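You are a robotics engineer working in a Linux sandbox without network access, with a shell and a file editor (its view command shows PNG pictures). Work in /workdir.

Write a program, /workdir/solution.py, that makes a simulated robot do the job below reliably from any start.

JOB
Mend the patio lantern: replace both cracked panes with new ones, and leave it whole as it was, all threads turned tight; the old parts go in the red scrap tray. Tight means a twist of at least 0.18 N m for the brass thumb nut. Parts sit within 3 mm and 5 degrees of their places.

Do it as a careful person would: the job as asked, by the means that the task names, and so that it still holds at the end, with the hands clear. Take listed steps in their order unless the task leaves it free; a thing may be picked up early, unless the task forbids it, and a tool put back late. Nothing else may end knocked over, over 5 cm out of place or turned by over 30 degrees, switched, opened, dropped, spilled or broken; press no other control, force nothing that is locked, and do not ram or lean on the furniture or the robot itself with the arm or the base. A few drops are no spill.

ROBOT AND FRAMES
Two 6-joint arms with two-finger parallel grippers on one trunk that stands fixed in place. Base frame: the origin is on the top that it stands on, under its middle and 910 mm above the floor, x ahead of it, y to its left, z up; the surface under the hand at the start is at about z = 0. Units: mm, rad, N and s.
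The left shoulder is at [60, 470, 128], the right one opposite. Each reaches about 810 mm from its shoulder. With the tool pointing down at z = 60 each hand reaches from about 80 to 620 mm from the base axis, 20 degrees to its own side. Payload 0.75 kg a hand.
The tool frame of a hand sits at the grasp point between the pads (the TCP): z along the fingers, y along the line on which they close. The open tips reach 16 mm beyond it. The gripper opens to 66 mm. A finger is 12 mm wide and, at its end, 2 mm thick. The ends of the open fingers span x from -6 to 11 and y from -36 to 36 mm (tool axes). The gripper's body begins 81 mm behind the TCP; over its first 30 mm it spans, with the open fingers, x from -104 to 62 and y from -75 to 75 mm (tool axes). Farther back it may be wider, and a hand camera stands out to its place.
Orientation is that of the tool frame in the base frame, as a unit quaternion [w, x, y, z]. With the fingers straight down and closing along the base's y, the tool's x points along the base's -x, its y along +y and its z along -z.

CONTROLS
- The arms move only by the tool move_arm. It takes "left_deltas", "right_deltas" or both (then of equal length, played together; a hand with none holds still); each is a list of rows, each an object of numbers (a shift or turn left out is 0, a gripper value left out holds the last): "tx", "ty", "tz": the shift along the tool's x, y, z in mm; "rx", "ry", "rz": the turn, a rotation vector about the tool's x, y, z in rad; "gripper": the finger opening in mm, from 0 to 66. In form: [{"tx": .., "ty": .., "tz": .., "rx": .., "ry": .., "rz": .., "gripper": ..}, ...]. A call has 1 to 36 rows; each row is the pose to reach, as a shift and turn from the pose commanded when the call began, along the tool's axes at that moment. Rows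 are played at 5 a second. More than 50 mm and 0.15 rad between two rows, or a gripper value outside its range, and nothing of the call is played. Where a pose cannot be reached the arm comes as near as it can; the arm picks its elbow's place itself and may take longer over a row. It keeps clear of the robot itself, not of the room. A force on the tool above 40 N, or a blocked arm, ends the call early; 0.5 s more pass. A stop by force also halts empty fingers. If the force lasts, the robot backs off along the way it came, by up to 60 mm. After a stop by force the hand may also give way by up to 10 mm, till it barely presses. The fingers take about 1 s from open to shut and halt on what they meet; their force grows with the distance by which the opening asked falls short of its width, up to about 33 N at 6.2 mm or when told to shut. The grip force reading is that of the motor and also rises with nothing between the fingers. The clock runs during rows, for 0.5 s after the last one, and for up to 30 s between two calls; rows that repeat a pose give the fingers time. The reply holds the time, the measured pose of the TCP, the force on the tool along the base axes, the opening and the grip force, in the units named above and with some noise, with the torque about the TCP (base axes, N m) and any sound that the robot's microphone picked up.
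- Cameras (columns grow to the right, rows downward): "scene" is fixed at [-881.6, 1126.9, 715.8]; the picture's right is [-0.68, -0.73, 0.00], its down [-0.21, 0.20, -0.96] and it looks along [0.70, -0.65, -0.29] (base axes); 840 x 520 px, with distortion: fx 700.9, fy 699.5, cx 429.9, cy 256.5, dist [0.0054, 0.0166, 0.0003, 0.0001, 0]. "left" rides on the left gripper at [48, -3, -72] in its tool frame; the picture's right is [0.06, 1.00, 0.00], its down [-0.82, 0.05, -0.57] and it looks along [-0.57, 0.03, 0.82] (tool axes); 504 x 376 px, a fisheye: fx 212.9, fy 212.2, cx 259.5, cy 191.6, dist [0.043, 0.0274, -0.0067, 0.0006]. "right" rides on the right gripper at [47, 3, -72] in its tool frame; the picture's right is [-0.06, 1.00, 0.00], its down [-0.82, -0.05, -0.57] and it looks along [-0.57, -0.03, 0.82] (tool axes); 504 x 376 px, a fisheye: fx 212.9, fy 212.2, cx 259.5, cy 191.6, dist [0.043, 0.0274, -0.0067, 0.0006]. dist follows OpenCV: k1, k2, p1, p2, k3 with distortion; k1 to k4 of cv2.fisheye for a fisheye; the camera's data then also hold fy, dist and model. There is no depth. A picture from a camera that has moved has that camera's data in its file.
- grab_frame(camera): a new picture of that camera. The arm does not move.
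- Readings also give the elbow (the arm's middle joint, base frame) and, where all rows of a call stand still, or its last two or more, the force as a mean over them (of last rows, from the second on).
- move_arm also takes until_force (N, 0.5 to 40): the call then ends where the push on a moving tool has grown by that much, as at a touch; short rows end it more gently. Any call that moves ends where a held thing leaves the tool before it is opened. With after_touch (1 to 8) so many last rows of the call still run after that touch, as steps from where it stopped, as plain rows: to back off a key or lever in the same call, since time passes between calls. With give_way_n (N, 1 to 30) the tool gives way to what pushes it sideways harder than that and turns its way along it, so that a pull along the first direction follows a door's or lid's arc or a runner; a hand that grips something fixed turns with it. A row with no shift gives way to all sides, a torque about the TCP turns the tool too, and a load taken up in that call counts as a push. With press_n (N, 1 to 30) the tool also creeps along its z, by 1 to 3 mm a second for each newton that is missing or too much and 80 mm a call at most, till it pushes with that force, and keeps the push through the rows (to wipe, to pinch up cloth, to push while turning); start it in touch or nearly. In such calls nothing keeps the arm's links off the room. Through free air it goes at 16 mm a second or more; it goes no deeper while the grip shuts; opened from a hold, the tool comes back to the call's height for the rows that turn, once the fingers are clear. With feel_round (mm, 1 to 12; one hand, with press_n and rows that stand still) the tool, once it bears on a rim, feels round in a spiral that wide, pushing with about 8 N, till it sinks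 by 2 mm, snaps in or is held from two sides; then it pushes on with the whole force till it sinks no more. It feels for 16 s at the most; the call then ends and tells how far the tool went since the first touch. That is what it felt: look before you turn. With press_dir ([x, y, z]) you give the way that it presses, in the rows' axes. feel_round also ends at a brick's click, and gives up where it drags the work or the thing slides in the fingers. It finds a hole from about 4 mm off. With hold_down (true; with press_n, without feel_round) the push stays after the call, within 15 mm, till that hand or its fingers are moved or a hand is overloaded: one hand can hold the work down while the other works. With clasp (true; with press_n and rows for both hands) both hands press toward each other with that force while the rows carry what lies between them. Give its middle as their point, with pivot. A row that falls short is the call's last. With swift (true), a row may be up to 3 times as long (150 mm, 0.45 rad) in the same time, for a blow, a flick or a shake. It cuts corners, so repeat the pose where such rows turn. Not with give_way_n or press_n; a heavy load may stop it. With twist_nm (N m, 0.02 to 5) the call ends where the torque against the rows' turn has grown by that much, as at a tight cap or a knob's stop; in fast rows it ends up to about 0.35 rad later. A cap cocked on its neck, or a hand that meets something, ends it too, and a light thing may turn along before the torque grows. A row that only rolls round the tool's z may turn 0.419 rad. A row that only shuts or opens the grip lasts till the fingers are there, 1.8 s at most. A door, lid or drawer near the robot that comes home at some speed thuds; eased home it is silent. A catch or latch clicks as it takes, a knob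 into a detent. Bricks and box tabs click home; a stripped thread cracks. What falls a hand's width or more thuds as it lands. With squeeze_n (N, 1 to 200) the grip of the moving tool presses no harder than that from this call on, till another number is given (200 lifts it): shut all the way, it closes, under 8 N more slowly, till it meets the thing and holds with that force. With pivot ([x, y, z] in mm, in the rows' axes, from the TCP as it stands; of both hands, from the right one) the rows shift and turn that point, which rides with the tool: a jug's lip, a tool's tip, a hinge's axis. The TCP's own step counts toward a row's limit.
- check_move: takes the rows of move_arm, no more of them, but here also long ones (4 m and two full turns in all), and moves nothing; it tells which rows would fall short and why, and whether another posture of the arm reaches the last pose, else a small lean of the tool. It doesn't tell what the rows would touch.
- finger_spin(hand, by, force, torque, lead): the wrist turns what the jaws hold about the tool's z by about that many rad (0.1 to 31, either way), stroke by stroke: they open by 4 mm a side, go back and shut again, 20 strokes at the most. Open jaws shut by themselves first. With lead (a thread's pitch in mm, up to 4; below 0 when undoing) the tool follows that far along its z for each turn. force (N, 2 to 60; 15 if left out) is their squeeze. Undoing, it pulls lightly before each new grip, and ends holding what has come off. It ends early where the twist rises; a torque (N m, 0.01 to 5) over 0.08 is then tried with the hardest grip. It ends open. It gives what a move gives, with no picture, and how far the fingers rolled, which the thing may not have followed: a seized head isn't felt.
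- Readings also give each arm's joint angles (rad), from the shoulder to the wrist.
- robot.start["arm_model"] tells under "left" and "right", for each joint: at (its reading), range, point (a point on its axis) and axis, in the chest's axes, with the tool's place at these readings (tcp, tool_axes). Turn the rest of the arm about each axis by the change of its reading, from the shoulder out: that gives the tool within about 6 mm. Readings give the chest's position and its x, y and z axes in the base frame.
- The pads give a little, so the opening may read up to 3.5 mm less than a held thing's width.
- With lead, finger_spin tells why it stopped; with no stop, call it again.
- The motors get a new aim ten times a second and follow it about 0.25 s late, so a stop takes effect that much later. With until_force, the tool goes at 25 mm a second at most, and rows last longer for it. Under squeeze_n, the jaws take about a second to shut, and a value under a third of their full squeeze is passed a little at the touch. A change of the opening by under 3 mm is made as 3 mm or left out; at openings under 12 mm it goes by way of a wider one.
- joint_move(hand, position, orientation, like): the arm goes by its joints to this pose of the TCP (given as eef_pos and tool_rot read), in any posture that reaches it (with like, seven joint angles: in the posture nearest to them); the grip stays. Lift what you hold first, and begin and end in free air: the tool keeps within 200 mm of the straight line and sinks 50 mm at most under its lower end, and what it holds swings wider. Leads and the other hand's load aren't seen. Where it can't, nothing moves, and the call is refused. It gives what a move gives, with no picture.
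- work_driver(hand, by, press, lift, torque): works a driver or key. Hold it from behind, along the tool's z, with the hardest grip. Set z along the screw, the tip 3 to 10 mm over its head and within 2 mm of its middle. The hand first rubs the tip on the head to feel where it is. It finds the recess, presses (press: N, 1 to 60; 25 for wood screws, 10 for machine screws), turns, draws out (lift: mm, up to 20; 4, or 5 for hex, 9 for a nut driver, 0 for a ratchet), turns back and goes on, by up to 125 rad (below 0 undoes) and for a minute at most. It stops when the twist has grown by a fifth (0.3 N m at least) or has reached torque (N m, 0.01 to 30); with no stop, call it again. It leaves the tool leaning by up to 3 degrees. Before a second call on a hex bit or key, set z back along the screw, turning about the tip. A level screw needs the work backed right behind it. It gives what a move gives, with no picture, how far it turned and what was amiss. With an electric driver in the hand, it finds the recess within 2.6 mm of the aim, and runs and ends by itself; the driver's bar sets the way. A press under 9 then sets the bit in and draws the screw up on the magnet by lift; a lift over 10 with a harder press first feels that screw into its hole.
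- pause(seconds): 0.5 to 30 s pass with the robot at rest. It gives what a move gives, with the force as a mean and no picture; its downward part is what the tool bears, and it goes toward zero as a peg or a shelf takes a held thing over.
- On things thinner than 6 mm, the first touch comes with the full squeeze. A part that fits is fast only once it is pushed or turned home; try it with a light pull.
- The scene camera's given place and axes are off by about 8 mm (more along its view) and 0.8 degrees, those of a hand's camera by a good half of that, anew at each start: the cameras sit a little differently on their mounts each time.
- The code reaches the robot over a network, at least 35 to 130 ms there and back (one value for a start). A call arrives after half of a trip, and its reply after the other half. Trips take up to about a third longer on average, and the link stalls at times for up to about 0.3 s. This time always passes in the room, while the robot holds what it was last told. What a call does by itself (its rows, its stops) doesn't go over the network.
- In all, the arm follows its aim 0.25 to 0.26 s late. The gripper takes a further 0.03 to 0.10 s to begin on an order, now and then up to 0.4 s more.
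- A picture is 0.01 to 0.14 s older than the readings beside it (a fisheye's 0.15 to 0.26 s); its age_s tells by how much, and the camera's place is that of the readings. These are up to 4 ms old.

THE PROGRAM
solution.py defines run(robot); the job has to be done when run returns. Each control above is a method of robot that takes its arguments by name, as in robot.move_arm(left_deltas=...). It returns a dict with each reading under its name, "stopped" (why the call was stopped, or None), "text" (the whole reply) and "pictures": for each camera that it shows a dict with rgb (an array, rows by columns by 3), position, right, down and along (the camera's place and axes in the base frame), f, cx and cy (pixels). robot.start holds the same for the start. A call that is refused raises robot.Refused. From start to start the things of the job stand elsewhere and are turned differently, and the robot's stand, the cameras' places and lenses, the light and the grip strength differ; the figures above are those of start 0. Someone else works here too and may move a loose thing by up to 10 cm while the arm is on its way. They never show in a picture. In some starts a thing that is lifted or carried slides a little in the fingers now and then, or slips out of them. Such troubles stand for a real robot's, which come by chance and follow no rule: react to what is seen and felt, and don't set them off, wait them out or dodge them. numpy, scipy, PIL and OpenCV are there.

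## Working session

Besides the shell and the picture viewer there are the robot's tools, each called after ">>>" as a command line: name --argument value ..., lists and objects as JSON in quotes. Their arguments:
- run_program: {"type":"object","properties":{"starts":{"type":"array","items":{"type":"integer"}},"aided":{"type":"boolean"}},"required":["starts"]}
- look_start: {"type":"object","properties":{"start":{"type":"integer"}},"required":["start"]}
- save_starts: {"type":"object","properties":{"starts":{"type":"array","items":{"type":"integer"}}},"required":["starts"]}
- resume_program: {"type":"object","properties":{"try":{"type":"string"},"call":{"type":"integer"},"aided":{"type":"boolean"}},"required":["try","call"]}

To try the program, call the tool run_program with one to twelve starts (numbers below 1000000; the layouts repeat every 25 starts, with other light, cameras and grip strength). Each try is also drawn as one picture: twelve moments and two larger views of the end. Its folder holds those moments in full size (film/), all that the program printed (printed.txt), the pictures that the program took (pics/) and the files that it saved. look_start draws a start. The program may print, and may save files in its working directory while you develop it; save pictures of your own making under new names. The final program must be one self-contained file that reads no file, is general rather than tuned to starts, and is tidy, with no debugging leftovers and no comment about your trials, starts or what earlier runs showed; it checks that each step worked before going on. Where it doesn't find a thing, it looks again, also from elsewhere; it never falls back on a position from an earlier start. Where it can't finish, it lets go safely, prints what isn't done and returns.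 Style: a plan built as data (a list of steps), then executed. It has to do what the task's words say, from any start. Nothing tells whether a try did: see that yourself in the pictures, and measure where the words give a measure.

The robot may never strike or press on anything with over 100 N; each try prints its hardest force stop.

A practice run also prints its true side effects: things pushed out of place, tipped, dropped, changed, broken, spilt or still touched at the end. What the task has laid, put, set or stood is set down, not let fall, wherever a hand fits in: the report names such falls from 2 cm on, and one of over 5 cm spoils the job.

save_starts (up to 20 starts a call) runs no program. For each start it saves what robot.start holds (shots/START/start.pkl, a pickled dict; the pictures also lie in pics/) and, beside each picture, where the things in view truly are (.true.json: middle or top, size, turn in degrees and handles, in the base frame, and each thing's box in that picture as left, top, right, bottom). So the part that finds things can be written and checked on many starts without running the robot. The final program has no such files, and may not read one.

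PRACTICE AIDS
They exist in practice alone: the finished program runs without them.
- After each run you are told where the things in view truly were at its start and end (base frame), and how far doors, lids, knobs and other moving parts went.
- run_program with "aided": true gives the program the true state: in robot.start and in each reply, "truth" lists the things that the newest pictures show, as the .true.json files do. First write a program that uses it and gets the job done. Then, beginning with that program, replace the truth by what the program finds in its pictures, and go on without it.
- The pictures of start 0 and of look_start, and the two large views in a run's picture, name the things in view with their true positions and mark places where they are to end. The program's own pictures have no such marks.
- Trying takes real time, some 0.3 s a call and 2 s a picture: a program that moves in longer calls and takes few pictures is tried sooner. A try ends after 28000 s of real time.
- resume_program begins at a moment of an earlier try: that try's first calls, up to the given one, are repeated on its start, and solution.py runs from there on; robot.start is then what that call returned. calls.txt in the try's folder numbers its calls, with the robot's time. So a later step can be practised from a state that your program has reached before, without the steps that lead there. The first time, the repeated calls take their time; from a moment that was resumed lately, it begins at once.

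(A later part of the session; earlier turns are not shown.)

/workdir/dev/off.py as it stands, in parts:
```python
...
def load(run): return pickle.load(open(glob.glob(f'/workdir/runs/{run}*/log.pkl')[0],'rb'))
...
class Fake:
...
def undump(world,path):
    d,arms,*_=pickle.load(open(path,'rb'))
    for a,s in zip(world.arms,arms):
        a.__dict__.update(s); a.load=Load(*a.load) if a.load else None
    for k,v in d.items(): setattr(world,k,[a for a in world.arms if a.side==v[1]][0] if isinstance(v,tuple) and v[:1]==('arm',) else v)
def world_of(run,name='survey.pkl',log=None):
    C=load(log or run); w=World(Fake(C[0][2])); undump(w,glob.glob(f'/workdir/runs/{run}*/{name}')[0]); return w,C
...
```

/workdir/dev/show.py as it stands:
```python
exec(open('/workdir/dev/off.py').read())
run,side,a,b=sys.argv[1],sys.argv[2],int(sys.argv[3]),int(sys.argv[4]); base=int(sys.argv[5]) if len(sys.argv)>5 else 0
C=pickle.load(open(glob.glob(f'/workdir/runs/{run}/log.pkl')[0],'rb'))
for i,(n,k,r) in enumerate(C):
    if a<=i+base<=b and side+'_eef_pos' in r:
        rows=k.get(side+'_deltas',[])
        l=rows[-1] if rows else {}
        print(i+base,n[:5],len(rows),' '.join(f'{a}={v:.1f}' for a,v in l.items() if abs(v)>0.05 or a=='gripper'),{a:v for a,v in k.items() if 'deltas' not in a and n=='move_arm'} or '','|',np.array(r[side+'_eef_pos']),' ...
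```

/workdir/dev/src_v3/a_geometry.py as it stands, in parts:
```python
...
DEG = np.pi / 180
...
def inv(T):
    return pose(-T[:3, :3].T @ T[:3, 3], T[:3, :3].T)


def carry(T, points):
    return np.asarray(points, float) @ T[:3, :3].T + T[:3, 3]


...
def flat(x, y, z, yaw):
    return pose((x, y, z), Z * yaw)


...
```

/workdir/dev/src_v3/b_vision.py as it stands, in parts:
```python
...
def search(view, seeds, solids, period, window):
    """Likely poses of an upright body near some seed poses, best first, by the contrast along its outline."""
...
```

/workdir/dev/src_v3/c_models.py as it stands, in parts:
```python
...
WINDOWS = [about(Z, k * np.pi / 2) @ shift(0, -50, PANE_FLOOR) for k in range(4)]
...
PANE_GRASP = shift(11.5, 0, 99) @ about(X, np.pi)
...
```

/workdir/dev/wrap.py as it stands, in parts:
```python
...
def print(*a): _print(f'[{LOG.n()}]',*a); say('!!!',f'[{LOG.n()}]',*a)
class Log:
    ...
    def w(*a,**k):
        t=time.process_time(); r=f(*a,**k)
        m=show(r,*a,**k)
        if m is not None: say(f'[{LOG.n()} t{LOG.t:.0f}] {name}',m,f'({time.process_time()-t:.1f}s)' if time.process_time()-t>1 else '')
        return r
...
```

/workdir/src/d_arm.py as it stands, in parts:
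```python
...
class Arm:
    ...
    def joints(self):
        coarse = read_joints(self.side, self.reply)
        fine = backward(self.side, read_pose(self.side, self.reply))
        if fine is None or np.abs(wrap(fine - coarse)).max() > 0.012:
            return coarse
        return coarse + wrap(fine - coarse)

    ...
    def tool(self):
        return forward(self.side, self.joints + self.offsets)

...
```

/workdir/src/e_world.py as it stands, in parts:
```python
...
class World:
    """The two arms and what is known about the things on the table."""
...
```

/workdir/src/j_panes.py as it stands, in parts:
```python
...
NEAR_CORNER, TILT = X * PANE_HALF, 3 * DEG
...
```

```bash
cd /workdir && python3 - <<'EOF'
import glob,re,pickle
for d in sorted(glob.glob('runs/027*')+glob.glob('runs/032*')):
    C=pickle.load(open(d+'/log.pkl','rb')); out=[]
    for l in open(d+'/out.txt'):
        m=re.search(r'\[(\d+) t\d+\] seize (\w+) (frame|roof)',l)
        if m:
            r=C[int(m.group(1))][2]; out.append((m.group(3),r[m.group(2)+'_gripper_force']))
    print(d[5:],out)
EOF
python3 dev/show.py 032_start38 right 549 556;python3 dev/show.py 032_start38 right 249 260; python3 dev/show.py 032_start39 left 581 586;  python3 dev/show.py 032_start39 left 630 637
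```

```text
027_start0 [('roof', 33.2), ('frame', 33.0), ('frame', 33.4), ('roof', 33.8)]
027_start1 []
027_start15 [('roof', 32.8), ('frame', 32.9), ('frame', 33.4), ('roof', 32.8)]
027_start18 [('roof', 32.7), ('frame', 33.3), ('frame', 32.7), ('roof', 32.4)]
027_start2 [('roof', 32.8), ('frame', 33.6), ('frame', 33.0), ('roof', 32.9)]
027_start3 [('roof', 32.8), ('frame', 33.1), ('frame', 33.5), ('roof', 32.9), ('roof', 33.2)]
027_start4 [('roof', 33.2), ('frame', 33.0), ('frame', 32.9), ('roof', 33.5)]
027_start7 [('roof', 32.9), ('frame', 33.1), ('frame', 33.0), ('roof', 32.9)]
032_start26 [('roof', 32.2), ('frame', 32.9), ('frame', 33.1), ('roof', 32.8)]
032_start31 []
032_start34 [('roof', 32.5), ('frame', 33.2), ('frame', 33.5), ('roof', 33.2)]
032_start35 [('roof', 33.2), ('frame', 33.1), ('frame', 32.5), ('roof', 32.7)]
032_start36 [('roof', 33.4), ('frame', 33.5), ('frame', 33.4), ('roof', 33.3)]
032_start38 [('roof', 32.9), ('frame', 32.9), ('frame', 33.1), ('frame', 32.8), ('frame', 33.1), ('roof', 32.7)]
032_start39 [('roof', 32.9), ('frame', 32.9), ('frame', 32.9), ('frame', 32.5), ('frame', 33.3), ('frame', 33.0), ('frame', 32.8), ('roof', 33.0)]
032_start41 [('roof', 32.7), ('frame', 33.9), ('frame', 33.2), ('roof', 33.3)]
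549 move_ 4 tx=0.2 ty=0.2 tz=0.2  | [ 259.7 -683.3   16.9] F [0.1 0.1 4.4] Tz -0.06 o 39.8 0.0
550 move_ 2 gripper=0.0 {'squeeze_n': 200} | [ 259.4 -683.7   17. ] F [ 0.2 -1.6  0.6] Tz 0.0 o 21.6 33.1
551 move_ 15 tx=0.5 ty=-1.9 tz=-51.7  | [ 259.5 -684.2   67.9] F [ 1.3 -1.8 -2.4] Tz 0.03 o 21.6 32.5
552 move_ 6 tx=0.3 ty=-1.3 tz=-46.3  | [ 259.6 -684.   114. ] F [ 1.9 -1.8 -1.6] Tz -0.02 o 21.6 32.9
553 move_ 13 tx=14.4 ty=1.1 tz=-256.4  | [ 255.2 -671.   372.7] F [ 0.4 -0.4 -1.1] Tz 0.0 o 21.6 33.1
554 move_ 24 tx=314.6 ty=328.2 tz=-9.1 rz=-1.3  | [ 187.8 -215.6  365.9] F [-0.4 -1.3 -5.6] Tz 0.02 o 21.6 33.2
555 move_ 10 tx=-126.6 ty=49.3 tz=120.8  | [253.7 -96.3 248.4] F [0.2 1.3 0.2] Tz 0.0 o 0.0 25.8
556 joint 0   | [253.7 -96.4 248.5] F [ 0.2 -0.5 -1.7] Tz 0.02 o 0.0 25.8
249 move_ 4 tz=-0.2  | [253.3 -97.5 159.3] F [-1.3 -1.7 -1.1] Tz -0.01 o 40.3 0.0
250 move_ 2 gripper=0.0 {'squeeze_n': 200} | [253.5 -97.4 159.5] F [ 0.2 -1.9 -0.2] Tz 0.01 o 21.6 32.9
251 move_ 17 tx=-0.3 ty=-1.7 tz=-51.9  | [253.2 -97.  208.2] F [ 0.6  2.8 -1.1] Tz 0.01 o 21.6 32.7
252 move_ 6 tx=0.2 ty=-1.1 tz=-43.6  | [252.6 -97.2 252.8] F [ 0.3 -0.6 -3. ] Tz 0.05 o 21.6 32.6
253 move_ 10 tx=127.1 ty=-54.9 tz=-111.9  | [ 185.3 -217.4  368.5] F [ 0.3  0.4 -1.7] Tz -0.04 o 21.6 33.0
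254 move_ 24 tx=231.0 ty=-392.1 tz=-9.1 rz=1.3  | [ 254.3 -670.   373. ] F [ 0.8  0.5 -1. ] Tz 0.01 o 21.6 33.0
255 move_ 13 tx=-10.2 ty=-8.6 tz=263.2  | [ 258.4 -684.7  106. ] F [-1.   1.4 -3.8] Tz 0.02 o 21.6 33.6
256 move_ 6 tx=-1.0 ty=1.8 tz=45.3  | [ 258.5 -685.1   60.9] F [-2.1  1.3 -3.5] Tz 0.02 o 21.6 32.7
257 pause 0   | [ 258.7 -685.2   61.1] F [-2.3  0.  -3.1] Tz 0.01 o 21.6 33.2
259 move_ 4 tx=3.3 ty=1.1 tz=15.1  | [ 259.6 -684.6   52.1] F [ 1.1 -1.   1.2] Tz 0.0 o 21.6 33.1
260 move_ 4 ty=0.1 tz=8.7  | [ 259.8 -684.4   44.2] F [0.7 0.  1.5] Tz 0.01 o 21.6 32.2
581 move_ 4 tx=-0.2 ty=-0.1 tz=-0.3  | [413.4  99.3  18.3] F [ 0.4 -1.2 -0.2] Tz 0.01 o 39.8 0.0
582 move_ 2 gripper=0.0 {'squeeze_n': 200} | [413.4  99.2  18.2] F [ 2.1 -2.6  0.7] Tz -0.02 o 21.6 32.9
583 move_ 15 tx=-2.1 ty=-3.2 tz=-52.8  | [415.   98.   66.8] F [ 3.9 -4.8 -1.5] Tz -0.02 o 21.6 33.1
584 move_ 6 tx=-2.3 ty=-3.6 tz=-43.9  | [416.4  96.5 111.8] F [ 3.9 -4.7 -1.3] Tz -0.03 o 21.6 32.6
585 move_ 15 tx=142.1 ty=163.7 tz=-265.5 rx=-0.1  | [257.  270.2 371.9] F [ 0. -1. -2.] Tz 0.01 o 0.0 25.5
586 joint 0   | [257.1 270.2 372. ] F [ 1.7 -0.5  0.3] Tz -0.01 o 0.0 25.6
630 move_ 15 tx=1.0 ty=2.7 tz=62.0  | [414.4 206.4  16.9] F [-0.3  0.1 -0.4] Tz -0.01 o 40.0 0.1
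631 move_ 2 gripper=0.0 {'squeeze_n': 200} | [414.1 206.   16.9] F [ 3.3 -1.9  0.5] Tz 0.01 o 21.6 33.3
632 move_ 15 tx=-1.4 ty=-2.6 tz=-50.9  | [414.7 205.7  65.5] F [ 2.  -1.1 -1.1] Tz -0.01 o 21.6 33.0
633 move_ 6 tx=-1.5 ty=-2.1 tz=-43.7  | [414.5 205.9 109.8] F [ 0.5 -1.3 -2.9] Tz 0.03 o 21.6 32.4
634 move_ 14 tx=114.7 ty=94.8 tz=-262.9  | [286.6 303.2 370.2] F [-1.5  1.6 -3.7] Tz 0.06 o 21.6 33.1
635 move_ 21 tx=143.1 ty=-91.6 tz=-1.3 rz=-0.9  | [148.4 199.8 367.2] F [ 1.6 -4.7  2.6] Tz -0.03 o 21.6 33.0
636 move_ 9 tx=73.5 ty=-88.5 tz=121.6  | [180.4  91.8 246. ] F [-0.2 -0.5  2.4] Tz 0.0 o 0.0 26.2
637 joint 0   | [180.2  92.2 246. ] F [-0.4  1.7 -1.9] Tz -0.02 o 0.0 26.0
```

```bash
cd /workdir && for s in 39 41; do echo "--- $s"; awk '/STEP 9 /,/STEP 11 /' runs/032_start$s/out.txt | cut -c1-170 | sed 's/<.*//' ; done
```

```text
--- 39
=== STEP 9 call 392 t 835: fit the first new pane
[395 t840] recognise left block (237.9,265.9,1.6 yaw 112.5 tilt 0.3) q 1.00 n 53 
[399 t847] approach left block at (210.3,266.9,108.5 yaw -67.5 tilt 0.0) err [-0.31  0.44  0.16 -0.01 -0.04  0.05] q [-0.93 -0.26  2.26 -0.02  1.1   0.19] 
[400 t848] seize left pane F [ 0.5 -2.1  1.6] o 1.8 
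[405 t861] pane_ends 3.8 -0.8 
[405 t861] measure_pane False (1.2s)
[409 t868] descend True z 112.6 miss [ 0.    0.44 -1.24] bear 2.0 F [ 0.3 -0.2  2. ] o 1.8 
[416 t874] descend False z 88.6 miss [ 0.24  0.66 13.21] bear 10.0 F [-1.  -0.5  9.9] o 1.8 
[416 t874] touch_down 3.2 at (330.4,650.3,3.2 yaw -150.0 tilt 0.2) 
[423 t884] seize left pane F [2.  0.8 0.9] o 1.8 
[427 t890] pane_ends -0.2 -0.2 
[427 t890] measure_pane True 
[431 t900] recognise left lantern (225.1,65.9,0.9 yaw 52.5 tilt 0.4) q 1.00 n 152 
[439 t909] descend True z 139.6 miss [ 0.26 -0.46  0.72] bear -1.3 F [ 1.4 -5.1  1.5] o 1.8 
[442 t912] descend True z 139.1 miss [-0.34 -0.24 -0.91] bear -1.0 F [ 1.3 -6.2  2.3] o 1.8 
[447 t916] descend True z 132.1 miss [ 0.12 -0.42 -0.62] bear -0.0 F [ 1.1 -3.4  1.8] o 1.8 
[450 t920] descend True z 120.6 miss [ 1.02  0.15 -1.57] bear 1.6 F [-0.5  0.7  1.2] o 1.8 
[456 t928] descend True z 36.6 miss [ 0.47 -0.07 -0.36] bear 2.0 F [0.5 0.9 1.8] o 1.8 
[462 t934] descend False z 22.6 miss [ 0.51 -0.04  5.65] bear 6.7 F [0.3 1.  6.5] o 1.8 
=== STEP 10 call 465 t 940: fit the second new pane
[469 t946] recognise left block (237.8,265.9,0.8 yaw 112.4 tilt 0.1) q 1.00 n 107 
[474 t955] approach left block at (256.6,286.0,107.8 yaw -67.6 tilt 0.0) err [ 0.55  0.43  0.65 -0.07  0.06  0.02] q [-0.75 -0.21  2.22 -0.02  1.1   0.37] 
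[475 t956] seize left pane F [-0.3  1.1 -0.5] o 1.8 
[480 t968] pane_ends 1.5 -1.2 
[480 t968] measure_pane False 
[484 t974] descend True z 112.7 miss [ 1.    0.15 -1.23] bear 1.5 F [0.5 0.3 1.6] o 1.8 
[490 t980] descend False z 88.7 miss [ 0.73  0.   13.74] bear 5.1 F [-1.3 -0.7  4.9] o 1.8 
[490 t980] touch_down 3.7 at (330.5,649.7,3.7 yaw -150.1 tilt 0.2) 
[495 t986] seize left pane F [-0.4  1.1 -0.5] o 1.8 
[499 t992] pane_ends 5.2 -2.8 
[499 t992] measure_pane False 
[503 t998] descend True z 112.3 miss [ 0.71  0.75 -0.78] bear 2.2 F [-0.2  0.9  2.2] o 1.8 
[509 t1004] descend False z 88.3 miss [ 0.84  0.69 13.61] bear 9.9 F [-1.5 -0.5  9.7] o 1.8 
[509 t1004] touch_down 3.6 at (330.8,650.3,3.6 yaw -150.0 tilt 0.2) 
[517 t1015] seize left pane F [-0.2  0.8  0.7] o 1.8 
[521 t1021] pane_ends -0.2 -0.2 
[521 t1021] measure_pane True 
[526 t1035] recognise left lantern (224.2,66.4,1.3 yaw 52.4 tilt 0.1) q 0.97 n 140 
[537 t1047] descend True z 140.2 miss [ 0.35 -0.37 -0.03] bear -1.4 F [ 2.6 -9.2  3.8] o 1.8 
[539 t1049] descend True z 139.7 miss [ 0.02 -0.28  0.41] bear 2.3 F [-5.3  9.4 -3.5] o 1.8 
[544 t1054] descend True z 132.7 miss [-0.15  0.19  0.72] bear 0.8 F [ 1.5 -7.9  5. ] o 1.8 
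[548 t1058] descend True z 121.2 miss [ 0.95 -0.24 -0.38] bear -0.6 F [ 1.6 -5.7  2.3] o 1.8 
[555 t1068] descend True z 37.2 miss [ 0.04 -0.51 -1.52] bear 0.2 F [-1.8  2.8 -0.7] o 1.8 
[563 t1076] descend False z 23.2 miss [ 0.23 -1.01  4.66] bear 12.3 F [-0.8 -1.  12.5] o 1.8 
=== STEP 11 call 566 t 1082: put back the frame
--- 41
=== STEP 9 call 382 t 818: fit the first new pane
[385 t823] recognise right block (198.8,-246.2,1.0 yaw 84.5 tilt 0.3) q 0.98 n 51 
[386 t827] approach right block at (172.8,-255.1,108.0 yaw 84.5 tilt 0.0) err [ 0.39 -0.35  0.91  0.08  0.04 -0.16] q [ 1.07 -0.3   2.3   0.05  1.14 -0.39] 
[387 t828] seize right pane F [-0.6 -0.2  0.2] o 1.9 
[395 t849] pane_ends -0.2 -0.2 
[395 t849] measure_pane True (1.2s)
[398 t856] recognise right lantern (194.0,-59.3,0.7 yaw 28.9 tilt 0.2) q 1.00 n 168 
[406 t865] descend True z 139.9 miss [-0.27 -0.68 -0.16] bear -0.7 F [1.4 4.1 1.6] o 1.9 
[409 t868] descend True z 139.4 miss [-0.12  0.24 -0.52] bear -1.5 F [3.3 5.8 2. ] o 1.9 
[414 t873] descend True z 132.4 miss [ 0.18  0.35 -0.02] bear -0.4 F [1.4 2.8 1.2] o 1.9 
[417 t877] descend True z 120.9 miss [-0.63  0.59  0.73] bear -1.2 F [-1.4 -5.2 -3.7] o 1.9 
[424 t887] descend True z 36.9 miss [-0.45 -0.22 -0.48] bear 1.6 F [ 0.  -0.7  1.4] o 1.9 
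[431 t894] descend False z 22.9 miss [-0.1   0.12  4.29] bear 10.5 F [ 0.5  1.  10.7] o 1.9 
=== STEP 10 call 434 t 901: fit the second new pane
[438 t908] recognise right block (199.9,-246.2,0.9 yaw 84.6 tilt 0.1) q 0.98 n 105 
[443 t917] approach right block at (223.8,-260.0,107.9 yaw 84.6 tilt 0.0) err [-0.1  -0.4   0.16  0.09 -0.02 -0.09] q [ 0.89 -0.22  2.22  0.05  1.13 -0.57] 
[444 t919] seize right pane F [ 1.3  0.3 -0.2] o 1.9 
[448 t929] pane_ends 0.2 0.5 
[448 t929] measure_pane True 
[451 t937] recognise right lantern (193.7,-58.5,1.0 yaw 29.0 tilt 0.2) q 1.00 n 124 
[461 t948] descend False z 140.2 miss [-1.37  0.35  4.25] bear 5.3 F [1.3 6.7 8.9] o 1.9 
[462 t952] jiggle 13 -> [260.16 -76.65 144.84] bear -0.5 
[466 t956] descend False z 140.2 miss [-1.05  0.46  3.93] bear 6.6 F [2.6 5.2 9.8] o 1.9 
[467 t961] jiggle 22 -> [258.81 -76.34 143.84] bear 6.2 
[471 t971] pane_ends 7.5 -1.8 
[471 t971] measure_pane False 
[475 t978] descend True z 112.3 miss [ 0.63  1.45 -0.75] bear 1.0 F [-0.6 -0.1  1. ] o 1.9 
[482 t985] descend False z 88.3 miss [ 0.43  0.45 13.54] bear 8.8 F [-1.2  0.8  8.7] o 1.9 
[482 t985] touch_down 3.5 at (290.5,-659.8,3.6 yaw 150.2 tilt 0.2) 
[489 t995] seize right pane F [-0.8  0.6  0.1] o 1.9 
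[493 t1002] pane_ends -0.2 -0.2 
[493 t1002] measure_pane True 
[496 t1010] recognise right lantern (193.8,-58.9,1.5 yaw 28.9 tilt 0.1) q 0.99 n 146 
[504 t1019] descend False z 140.6 miss [-0.12  0.75 12.82] bear 5.9 F [ 2.4  7.4 10.3] o 1.9 
[505 t1023] jiggle 13 -> [259.66 -72.79 153.42] bear 8.0 
[506 t1028] jiggle 22 -> [259.08 -74.79 151.74] bear 1.5 
[510 t1032] descend False z 140.6 miss [-0.65  0.52  4.58] bear 7.1 F [ 2.7  4.8 10.1] o 1.9 
[514 t1042] pane_ends 9.2 -3.0 
[514 t1042] measure_pane False 
[518 t1048] descend True z 112.2 miss [ 0.82  0.93 -1.96] bear 2.1 F [-0.5  1.4  2. ] o 1.9 
[523 t1054] descend False z 88.2 miss [ 0.7   1.44 15.94] bear 7.0 F [-1.4  1.4  6.8] o 1.9 
[523 t1054] touch_down 5.9 at (290.9,-658.5,6.0 yaw 150.0 tilt 0.1) 
[528 t1061] seize right pane F [ 1.8 -2.6  0.8] o 1.9 
[532 t1067] pane_ends -0.5 -0.5 
[532 t1067] measure_pane True 
[535 t1076] recognise right lantern (193.8,-58.8,1.4 yaw 29.1 tilt 0.0) q 1.00 n 150 
[542 t1084] descend True z 140.4 miss [-0.44 -0.51  0.24] bear -1.9 F [3.5 7.9 2.8] o 1.9 
[546 t1088] descend True z 139.9 miss [-0.96  0.66 -1.26] bear -2.1 F [3.2 7.9 2.4] o 1.9 
[551 t1093] descend True z 132.9 miss [-0.26  0.81 -3.15] bear -0.7 F [2.6 7.1 3.1] o 1.9 
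[554 t1097] descend True z 121.4 miss [0.01 1.04 0.47] bear 1.4 F [-0.7 -2.3  0.2] o 1.9 
[560 t1105] descend True z 37.4 miss [-0.42  0.14 -2.24] bear 1.4 F [1.2 1.1 1.8] o 1.9 
[566 t1112] descend False z 23.4 miss [0.24 1.15 4.25] bear 8.0 F [1.5 0.9 8.4] o 1.9 
=== STEP 11 call 569 t 1118: put back the frame
```

```bash
cd /workdir && python3 dev/show.py 032_start41 right 448 467; echo;  python3 dev/show.py 032_start41 right 493 511; echo; python3 dev/show.py 032_start41 right 532 543;  awk '/STEP 14 /,/STEP 15 /' runs/032_start41/out.txt | cut -c1-170 | head -8; python3 dev/show.py 032_start41 right 700 716
```

```text
449 move_ 31 tx=346.9 ty=492.7 tz=-35.7 rx=-0.2 rz=-2.6  | [240.5 -49.3 261.9] F [-0.1  0.8  0.1] Tz -0.01 o 1.9 33.2
450 pause 0   | [240.5 -49.3 262. ] F [ 0.5  0.4 -0.8] Tz -0.01 o 1.9 33.2
452 move_ 5 tx=0.3 ty=-0.2 tz=3.7  | [240.2 -48.3 257.7] F [-1.3 -3.8 -4.2] Tz 0.02 o 1.9 33.0
453 move_ 2 tx=1.2 ty=1.1 tz=-4.2  | [240.9 -47.5 256.3] F [3.5 6.8 2.7] Tz 0.0 o 1.9 33.2
454 move_ 2 tx=-0.4 ty=0.2 tz=1.8  | [241.1 -46.9 255.1] F [2.6 6.5 2.3] Tz -0.03 o 1.9 33.8
455 move_ 2 tx=0.4 ty=0.2 tz=1.8  | [241.3 -46.5 253.7] F [2.9 6.5 4. ] Tz -0.01 o 1.9 33.5
456 move_ 2 tx=0.4 ty=0.4 tz=1.8  | [239.7 -46.2 251.1] F [2.7 7.1 3. ] Tz 0.02 o 1.9 33.0
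457 move_ 2 tx=2.1 ty=-1.2 tz=1.6  | [239.5 -46.2 250. ] F [1.9 7.4 2.4] Tz -0.02 o 1.9 33.4
458 move_ 2 tx=1.5 ty=-0.9 tz=1.6  | [239.7 -47.  249. ] F [1.6 6.9 2.8] Tz 0.04 o 1.9 33.3
459 move_ 2 tx=0.8 ty=-1.0 tz=1.7  | [239.9 -47.  247.7] F [0.5 8.7 4.8] Tz -0.02 o 1.9 33.7
460 move_ 2 tx=-0.6 ty=0.5 tz=1.9  | [239.7 -47.5 247.7] F [1.6 8.4 8.5] Tz 0.02 o 1.9 33.2
461 move_ 2 tx=0.1 ty=-0.1 tz=1.8  | [239.8 -47.5 247.7] F [1.3 6.7 8.9] Tz -0.02 o 1.9 33.0
462 move_ 14   | [241.7 -50.  248. ] F [-1.3 -1.  -1.3] Tz -0.04 o 1.9 32.9
463 move_ 2 tx=-1.2 ty=2.4 tz=-2.5  | [241.7 -50.1 247.7] F [2.2 4.9 6.4] Tz -0.05 o 1.9 33.2
464 move_ 2 tx=-0.5 ty=1.2 tz=0.1  | [241.3 -50.3 247.8] F [1.4 3.4 2.9] Tz -0.01 o 1.9 33.7
465 move_ 2 tx=0.7 ty=-1.4 tz=5.0  | [240.4 -49.9 247.3] F [1.7 5.1 6.7] Tz 0.02 o 1.9 33.0
466 move_ 2 tx=0.1 ty=-0.1 tz=1.6  | [240.4 -49.9 247.3] F [2.6 5.2 9.8] Tz -0.04 o 1.9 33.1
467 move_ 23   | [239.9 -50.4 247.1] F [1.  2.2 7.5] Tz -0.04 o 1.9 33.1

494 move_ 31 tx=346.9 ty=490.9 tz=-35.3 rx=-0.2 rz=-2.6  | [240.2 -48.  260.9] F [-0.6 -2.6 -3.2] Tz -0.01 o 1.9 33.1
495 pause 0   | [240.2 -47.9 261.1] F [-1.8 -2.4 -1.8] Tz 0.01 o 1.9 33.2
497 move_ 5 tx=0.3 ty=-1.0 tz=3.5  | [241.2 -47.6 257.4] F [-2.3 -3.9 -3.5] Tz -0.03 o 1.9 33.3
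498 move_ 2 tx=1.3 ty=1.5 tz=-4.3  | [241.3 -47.3 257.2] F [3.1 5.9 2.2] Tz -0.02 o 1.9 33.2
499 move_ 2 tx=0.3 ty=-0.4 tz=1.8  | [241.5 -47.9 256.5] F [1.1 3.3 2.2] Tz -0.01 o 1.9 33.4
500 move_ 2 tx=-0.4 ty=0.2 tz=1.8  | [241.6 -47.8 256.7] F [2.6 4.  2.4] Tz 0.0 o 1.9 33.3
501 move_ 2 ty=0.1 tz=1.8  | [241.5 -48.  256.6] F [3.5 6.4 7.9] Tz -0.01 o 1.9 32.7
502 move_ 2 tx=0.1 ty=0.4 tz=1.8  | [241.4 -48.1 256.7] F [1.6 1.7 2.9] Tz -0.06 o 1.9 33.1
503 move_ 2 tx=0.5 tz=1.8  | [240.9 -48.3 256.7] F [2.1 5.6 7.7] Tz -0.03 o 1.9 32.6
504 move_ 2 tx=0.9 ty=-0.4 tz=1.7  | [240.9 -48.4 256.7] F [ 2.4  7.4 10.3] Tz 0.01 o 1.9 32.8
505 move_ 14   | [240.3 -48.5 256.8] F [-0.4  1.8  8.8] Tz -0.05 o 1.9 33.0
506 move_ 23   | [240.4 -49.8 255.1] F [0.2 1.8 2.5] Tz -0.02 o 1.9 32.7
507 move_ 2 tx=-0.6 ty=1.4 tz=-1.0  | [240.1 -49.8 255. ] F [2.  2.9 1.4] Tz -0.01 o 1.9 32.5
508 move_ 2 ty=0.3 tz=1.1  | [239.6 -49.9 253.7] F [2.  3.  2.6] Tz 0.02 o 1.9 32.9
509 move_ 2 ty=0.3 tz=1.1  | [239.4 -49.9 253.5] F [1.2 0.9 1.9] Tz 0.04 o 1.9 33.4
510 move_ 2 tx=0.3 ty=-1.1 tz=4.9  | [239.6 -49.  248.4] F [ 2.7  4.8 10.1] Tz -0.04 o 1.9 32.9
511 move_ 6 tx=-7.1 ty=-1.3 tz=-9.8 ry=0.1  | [238.3 -43.2 256.5] F [-0.9 -0.8 -2.2] Tz 0.02 o 1.9 32.8

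533 move_ 31 tx=346.5 ty=491.6 tz=-37.7 rx=-0.2 rz=-2.6  | [242.4 -46.3 261. ] F [2.1 3.8 2.6] Tz 0.0 o 1.9 33.1
534 pause 0   | [242.4 -46.3 261. ] F [ 0.7  1.1 -0.2] Tz 0.01 o 1.9 33.4
536 move_ 5 tx=0.2 ty=0.6 tz=4.2  | [240.9 -47.6 255. ] F [2.1 1.1 0.3] Tz 0.04 o 1.9 32.2
537 move_ 2 tx=1.2 ty=2.1 tz=-4.0  | [241.  -47.6 253.4] F [4.  7.7 1.9] Tz 0.05 o 1.9 33.4
538 move_ 2 tx=-0.2 ty=0.1 tz=1.8  | [240.9 -47.2 251.9] F [3.5 7.7 2.9] Tz 0.03 o 1.9 33.1
539 move_ 2 tx=0.4 ty=-0.1 tz=1.8  | [240.9 -46.9 250.2] F [3.9 6.9 2.3] Tz 0.03 o 1.9 32.8
540 move_ 2 tx=0.5 tz=1.8  | [240.6 -47.3 248. ] F [3.5 7.9 3.4] Tz -0.02 o 1.9 33.0
541 move_ 2 tz=1.8  | [240.6 -47.2 245.8] F [3.  8.3 3.2] Tz 0.05 o 1.9 33.4
542 move_ 2 tx=0.1 ty=-0.1 tz=1.8  | [240.4 -47.8 243.4] F [3.5 7.9 2.8] Tz 0.04 o 1.9 33.0
543 move_ 2 tx=1.0 ty=0.1 tz=-0.9  | [240.4 -47.9 243.6] F [2.6 5.4 1.2] Tz -0.03 o 1.9 32.4
=== STEP 14 call 707 t 1334: tighten the first nut
[710 t1337] recognise right lantern (193.2,-55.6,0.3 yaw 28.9 tilt 0.8) q 0.98 n 125 <patio lantern [193.0, -57.0, 85.0] 29.0 0> 
!!! [711] tighten the first nut: the fingers don't get round the lantern
[716 t1348] recognise right lantern (193.4,-55.6,0.5 yaw 28.9 tilt 0.7) q 0.99 n 129 <patio lantern [193.0, -57.0, 85.0] 29.0 0> 
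[717 t1350] approach right lantern at (213.7,13.5,182.9 yaw -130.5 tilt 0.0) err [ 0.28 -0.04  0.82 -0.01  0.09 -0.13] q [ 1.25  0.55  0.92  0.06  1.67 -2.74] 
[719 t1355] resisting_twist 0.04 q5 2.73 
[727 t1371] resisting_twist 0.07 q5 2.73 
[733 t1384] resisting_twist 0.05 q5 2.73 
700 move_ 2 tx=0.2 ty=-0.1 tz=1.8  | [209.9  12.5 185.2] F [ 2.1  3.9 -2.4] Tz 0.0 o 22.9 33.0
701 move_ 2 tx=0.2 ty=-0.1 tz=1.8  | [210.   12.9 185.2] F [2.2 6.  3.4] Tz 0.02 o 22.9 33.4
702 move_ 2 tx=0.2 ty=-0.1 tz=1.8  | [209.9  12.8 185.2] F [2.1 5.2 5. ] Tz 0.02 o 22.9 33.6
703 move_ 2 tx=0.2 ty=-0.1 tz=1.8  | [209.9  12.8 185.2] F [2.5 4.8 6.8] Tz -0.02 o 22.9 33.6
704 move_ 2 tx=0.2 ty=-0.1 tz=1.8  | [209.9  12.8 185.2] F [2.  4.3 8.1] Tz 0.0 o 22.9 33.2
705 move_ 1 tx=0.5 ty=0.3 tz=0.9  | [209.7  12.7 186.3] F [-2.1 -7.7 -3.3] Tz 0.0 o 22.9 32.9
706 move_ 2 gripper=38.0 {'squeeze_n': 200} | [209.7  12.8 186.5] F [-1.4 -3.9 -2.1] Tz 0.0 o 38.1 0.1
707 move_ 16 tx=-1.5 ty=-2.1 tz=-41.1  | [210.4  12.5 228. ] F [-0.1  0.4  0.1] Tz 0.01 o 38.1 0.0
708 move_ 5 tx=1.9 ty=-0.1 tz=8.8 gripper=36.0  | [211.1  14.8 216.1] F [-1.5 -1.9 -2.2] Tz -0.02 o 35.1 0.0
709 pause 0   | [211.1  14.9 216.3] F [ 0.1 -1.4 -0.2] Tz 0.02 o 35.1 0.1
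711 move_ 9 tx=0.5 ty=1.7 tz=32.8  | [210.7  15.7 178.1] F [3.4 9.1 1.5] Tz -0.02 o 35.1 0.0
712 move_ 2 gripper=49.1 {'squeeze_n': 200} | [210.6  14.8 178.1] F [ 0.8  1.4 -1. ] Tz -0.02 o 49.2 0.1
713 move_ 16 tx=-0.2 ty=-2.0 tz=-38.3  | [211.6  16.  222.2] F [0.1 0.8 0.4] Tz 0.01 o 49.2 0.1
714 move_ 5 tx=-0.4 ty=0.5 tz=4.4 gripper=36.0  | [210.4  15.  215.8] F [ 0.4  0.4 -1.2] Tz 0.0 o 36.3 0.1
715 pause 0   | [210.4  14.9 215.9] F [ 0.6  0.8 -1.4] Tz 0.01 o 36.3 0.1
```

```bash
cd /workdir && cat > dev/t40.py <<'EOF'
exec(open('/workdir/dev/off.py').read())
import re
for d in sorted(sum((glob.glob(f'/workdir/runs/{r}*') for r in sys.argv[1:]),[])):
    run=d.split('/')[-1]
    try: w,C=world_of(run+'/','step9.pkl') if 0 else (None,None)
    except: pass
    if not glob.glob(d+'/step9.pkl'): continue
    C=pickle.load(open(d+'/log.pkl','rb')); w=World(Fake(C[0][2])); undump(w,d+'/step9.pkl'); a=w.worker
    on=False; first=False; res=[]
    for l in open(d+'/out.txt'):
        if 'STEP 9 ' in l: on=True
        if 'STEP 11 ' in l: break
        if not on: continue
        m=re.search(r'recognise \w+ lantern \((.*?),(.*?),(.*?) yaw (.*?) tilt (.*?)\)',l)
        if m: L=flat(*map(float,m.group(1,2,3)),float(m.group(4))*DEG); first=True; tilt=m.group(5)
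        m=re.search(r'\[(\d+) t\d+\] descend (\w+) z (\S+) miss \[(.*?)\]',l)
        if m and first:
            first=False; a.reply=C[int(m.group(1))][2]
            pane=a.tool@inv(PANE_GRASP); near=carry(inv(L)@pane,NEAR_CORNER)
            miss=np.array(list(map(float,m.group(4).split())))
            k=int(np.argmin([abs(carry(inv(W),near)[1]) for W in WINDOWS])); loc=carry(inv(WINDOWS[k]),near)
            mw=(L@WINDOWS[k])[:3,:3].T@miss
            print(run[:11].ljust(12),a.side[0],m.group(2).ljust(5),'nearlong' if near[0]*near[1]>0 else 'FARlong ',f'along {abs(loc[0]):.1f} inward {loc[1]:.1f} z {near[2]:.1f} miss along {mw[0]*np.sign(loc[0]):.1f} in {mw[1]:.1f} dz {mw[2]:.1f}','q',a.joints.round(1))
EOF
python3 dev/t40.py 027 032
```

```text
027_start0   l True  FARlong  along 44.3 inward 0.2 z 139.6 miss along -1.0 in 0.3 dz 0.6 q [-1.1  0.2  1.3 -0.   1.6 -0.7]
027_start0   l False FARlong  along 45.7 inward 1.0 z 144.3 miss along -0.0 in 1.5 dz 5.5 q [-1.1  0.2  1.3 -0.1  1.6  0.8]
027_start0   l True  FARlong  along 45.1 inward -0.0 z 136.6 miss along 0.2 in 0.2 dz -2.4 q [-1.1  0.2  1.3 -0.1  1.6  0.8]
027_start15  r True  FARlong  along 46.2 inward -0.7 z 136.3 miss along 0.3 in -0.3 dz -2.6 q [ 0.9  0.3  1.2  0.   1.7 -1. ]
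027_start15  r True  FARlong  along 46.5 inward 0.4 z 136.0 miss along 0.7 in -0.5 dz -3.3 q [ 0.8  0.3  1.1 -0.1  1.7  0.5]
027_start18  l True  nearlong along 46.8 inward -1.2 z 136.8 miss along 0.4 in -0.1 dz -1.7 q [-1.2 -0.5  2.  -0.1  1.6  0.5]
027_start18  l True  FARlong  along 48.1 inward 1.1 z 136.8 miss along 0.7 in 0.7 dz -2.3 q [-1.2 -0.3  1.8 -0.   1.5 -1.1]
027_start2   r False nearlong along 46.3 inward 1.1 z 142.6 miss along -0.4 in 0.5 dz 3.6 q [ 1.2  0.1  1.5 -0.1  1.6  1.1]
027_start2   r True  nearlong along 46.4 inward -0.0 z 137.4 miss along 0.2 in -0.7 dz -1.8 q [ 1.2  0.1  1.5 -0.1  1.6  1.1]
027_start2   r False FARlong  along 46.0 inward 1.1 z 141.9 miss along 0.5 in 0.6 dz 2.8 q [ 1.   0.3  1.2 -0.   1.6 -0.6]
027_start2   r True  FARlong  along 45.8 inward 0.6 z 135.9 miss along 0.3 in 0.3 dz -3.2 q [ 1.   0.3  1.2 -0.   1.6 -0.6]
027_start3   l True  FARlong  along 45.5 inward -0.9 z 137.3 miss along -0.4 in -0.8 dz -1.7 q [-0.9  0.4  1.  -0.1  1.8  1.2]
027_start3   l True  nearlong along 48.1 inward 0.0 z 139.1 miss along -0.8 in 0.3 dz 0.5 q [-0.8  0.1  1.4 -0.   1.6 -0.3]
027_start4   r True  nearlong along 43.7 inward -0.5 z 138.5 miss along -0.6 in -0.9 dz -0.6 q [ 0.7  0.4  1.   0.1  1.8 -1.2]
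027_start4   r True  nearlong along 44.1 inward -1.1 z 136.0 miss along -1.5 in 0.1 dz -2.6 q [ 0.9  0.3  1.2 -0.   1.7  0.6]
027_start7   l True  FARlong  along 45.1 inward 0.3 z 137.1 miss along -0.5 in -0.3 dz -2.1 q [-1.1  0.2  1.3 -0.   1.7  1.5]
027_start7   l True  nearlong along 45.2 inward 0.7 z 139.7 miss along -0.7 in 0.6 dz 0.7 q [-1.  -0.1  1.6  0.   1.6 -0.1]
032_start26  r False FARlong  along 46.5 inward -0.8 z 142.6 miss along -0.5 in -0.3 dz 3.9 q [ 1.2  0.2  1.2 -0.   1.6 -0.7]
032_start26  r True  FARlong  along 47.9 inward -0.5 z 139.1 miss along 1.1 in -0.8 dz 0.3 q [ 1.2  0.3  1.2 -0.   1.6 -0.7]
032_start26  r True  FARlong  along 47.1 inward 0.6 z 139.7 miss along 0.3 in -0.1 dz 0.5 q [ 1.1  0.3  1.2 -0.1  1.7  0.8]
032_start34  r True  FARlong  along 45.0 inward -0.7 z 139.2 miss along -0.0 in -0.1 dz 0.4 q [ 1.1  0.2  1.3  0.   1.7 -1.4]
032_start34  r True  FARlong  along 45.4 inward 0.3 z 139.0 miss along -0.1 in 0.1 dz -0.0 q [ 1.   0.3  1.2 -0.   1.6  0.1]
032_start35  r True  nearlong along 44.7 inward 0.1 z 138.1 miss along -0.7 in -0.2 dz -0.9 q [ 1.2  0.   1.5 -0.   1.6  0.9]
032_start35  r True  FARlong  along 47.3 inward 0.5 z 137.2 miss along 1.1 in 0.0 dz -1.9 q [ 1.1  0.3  1.1  0.1  1.7 -0.7]
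032_start36  l True  nearlong along 46.1 inward 0.2 z 139.1 miss along 0.3 in 0.7 dz 0.2 q [-1.2 -0.3  1.8 -0.1  1.5  0.8]
032_start36  l True  nearlong along 45.1 inward 0.1 z 139.7 miss along -1.1 in -0.4 dz 0.5 q [-1.2  0.   1.5 -0.1  1.6  2.3]
032_start38  r True  nearlong along 43.2 inward -0.1 z 138.2 miss along -0.4 in -0.0 dz -1.0 q [ 1.1  0.1  1.3 -0.   1.6  0.4]
032_start38  r True  FARlong  along 46.9 inward 0.4 z 138.7 miss along 0.2 in -0.1 dz -0.5 q [ 1.1  0.5  0.9  0.   1.8 -1.1]
032_start39  l True  nearlong along 45.3 inward -0.4 z 139.4 miss along -0.2 in 0.5 dz 0.7 q [-1.2  0.1  1.4 -0.1  1.6  1. ]
032_start39  l True  nearlong along 46.1 inward -0.3 z 138.9 miss along 0.5 in -0.1 dz -0.0 q [-1.2  0.5  0.8 -0.   1.8  2.5]
032_start41  r True  nearlong along 46.3 inward 0.0 z 139.0 miss along 0.6 in -0.5 dz -0.2 q [1.2 0.1 1.4 0.  1.6 0.7]
032_start41  r False FARlong  along 44.4 inward 1.4 z 143.4 miss along -1.0 in 1.0 dz 4.2 q [ 1.1  0.3  1.1  0.1  1.7 -0.9]
032_start41  r False FARlong  along 44.7 inward -1.0 z 151.9 miss along -0.7 in -0.3 dz 12.8 q [ 1.1  0.3  1.   0.1  1.7 -0.9]
032_start41  r True  FARlong  along 46.1 inward 1.6 z 139.2 miss along 0.2 in 0.6 dz 0.2 q [ 1.1  0.3  1.1  0.1  1.7 -0.9]
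```

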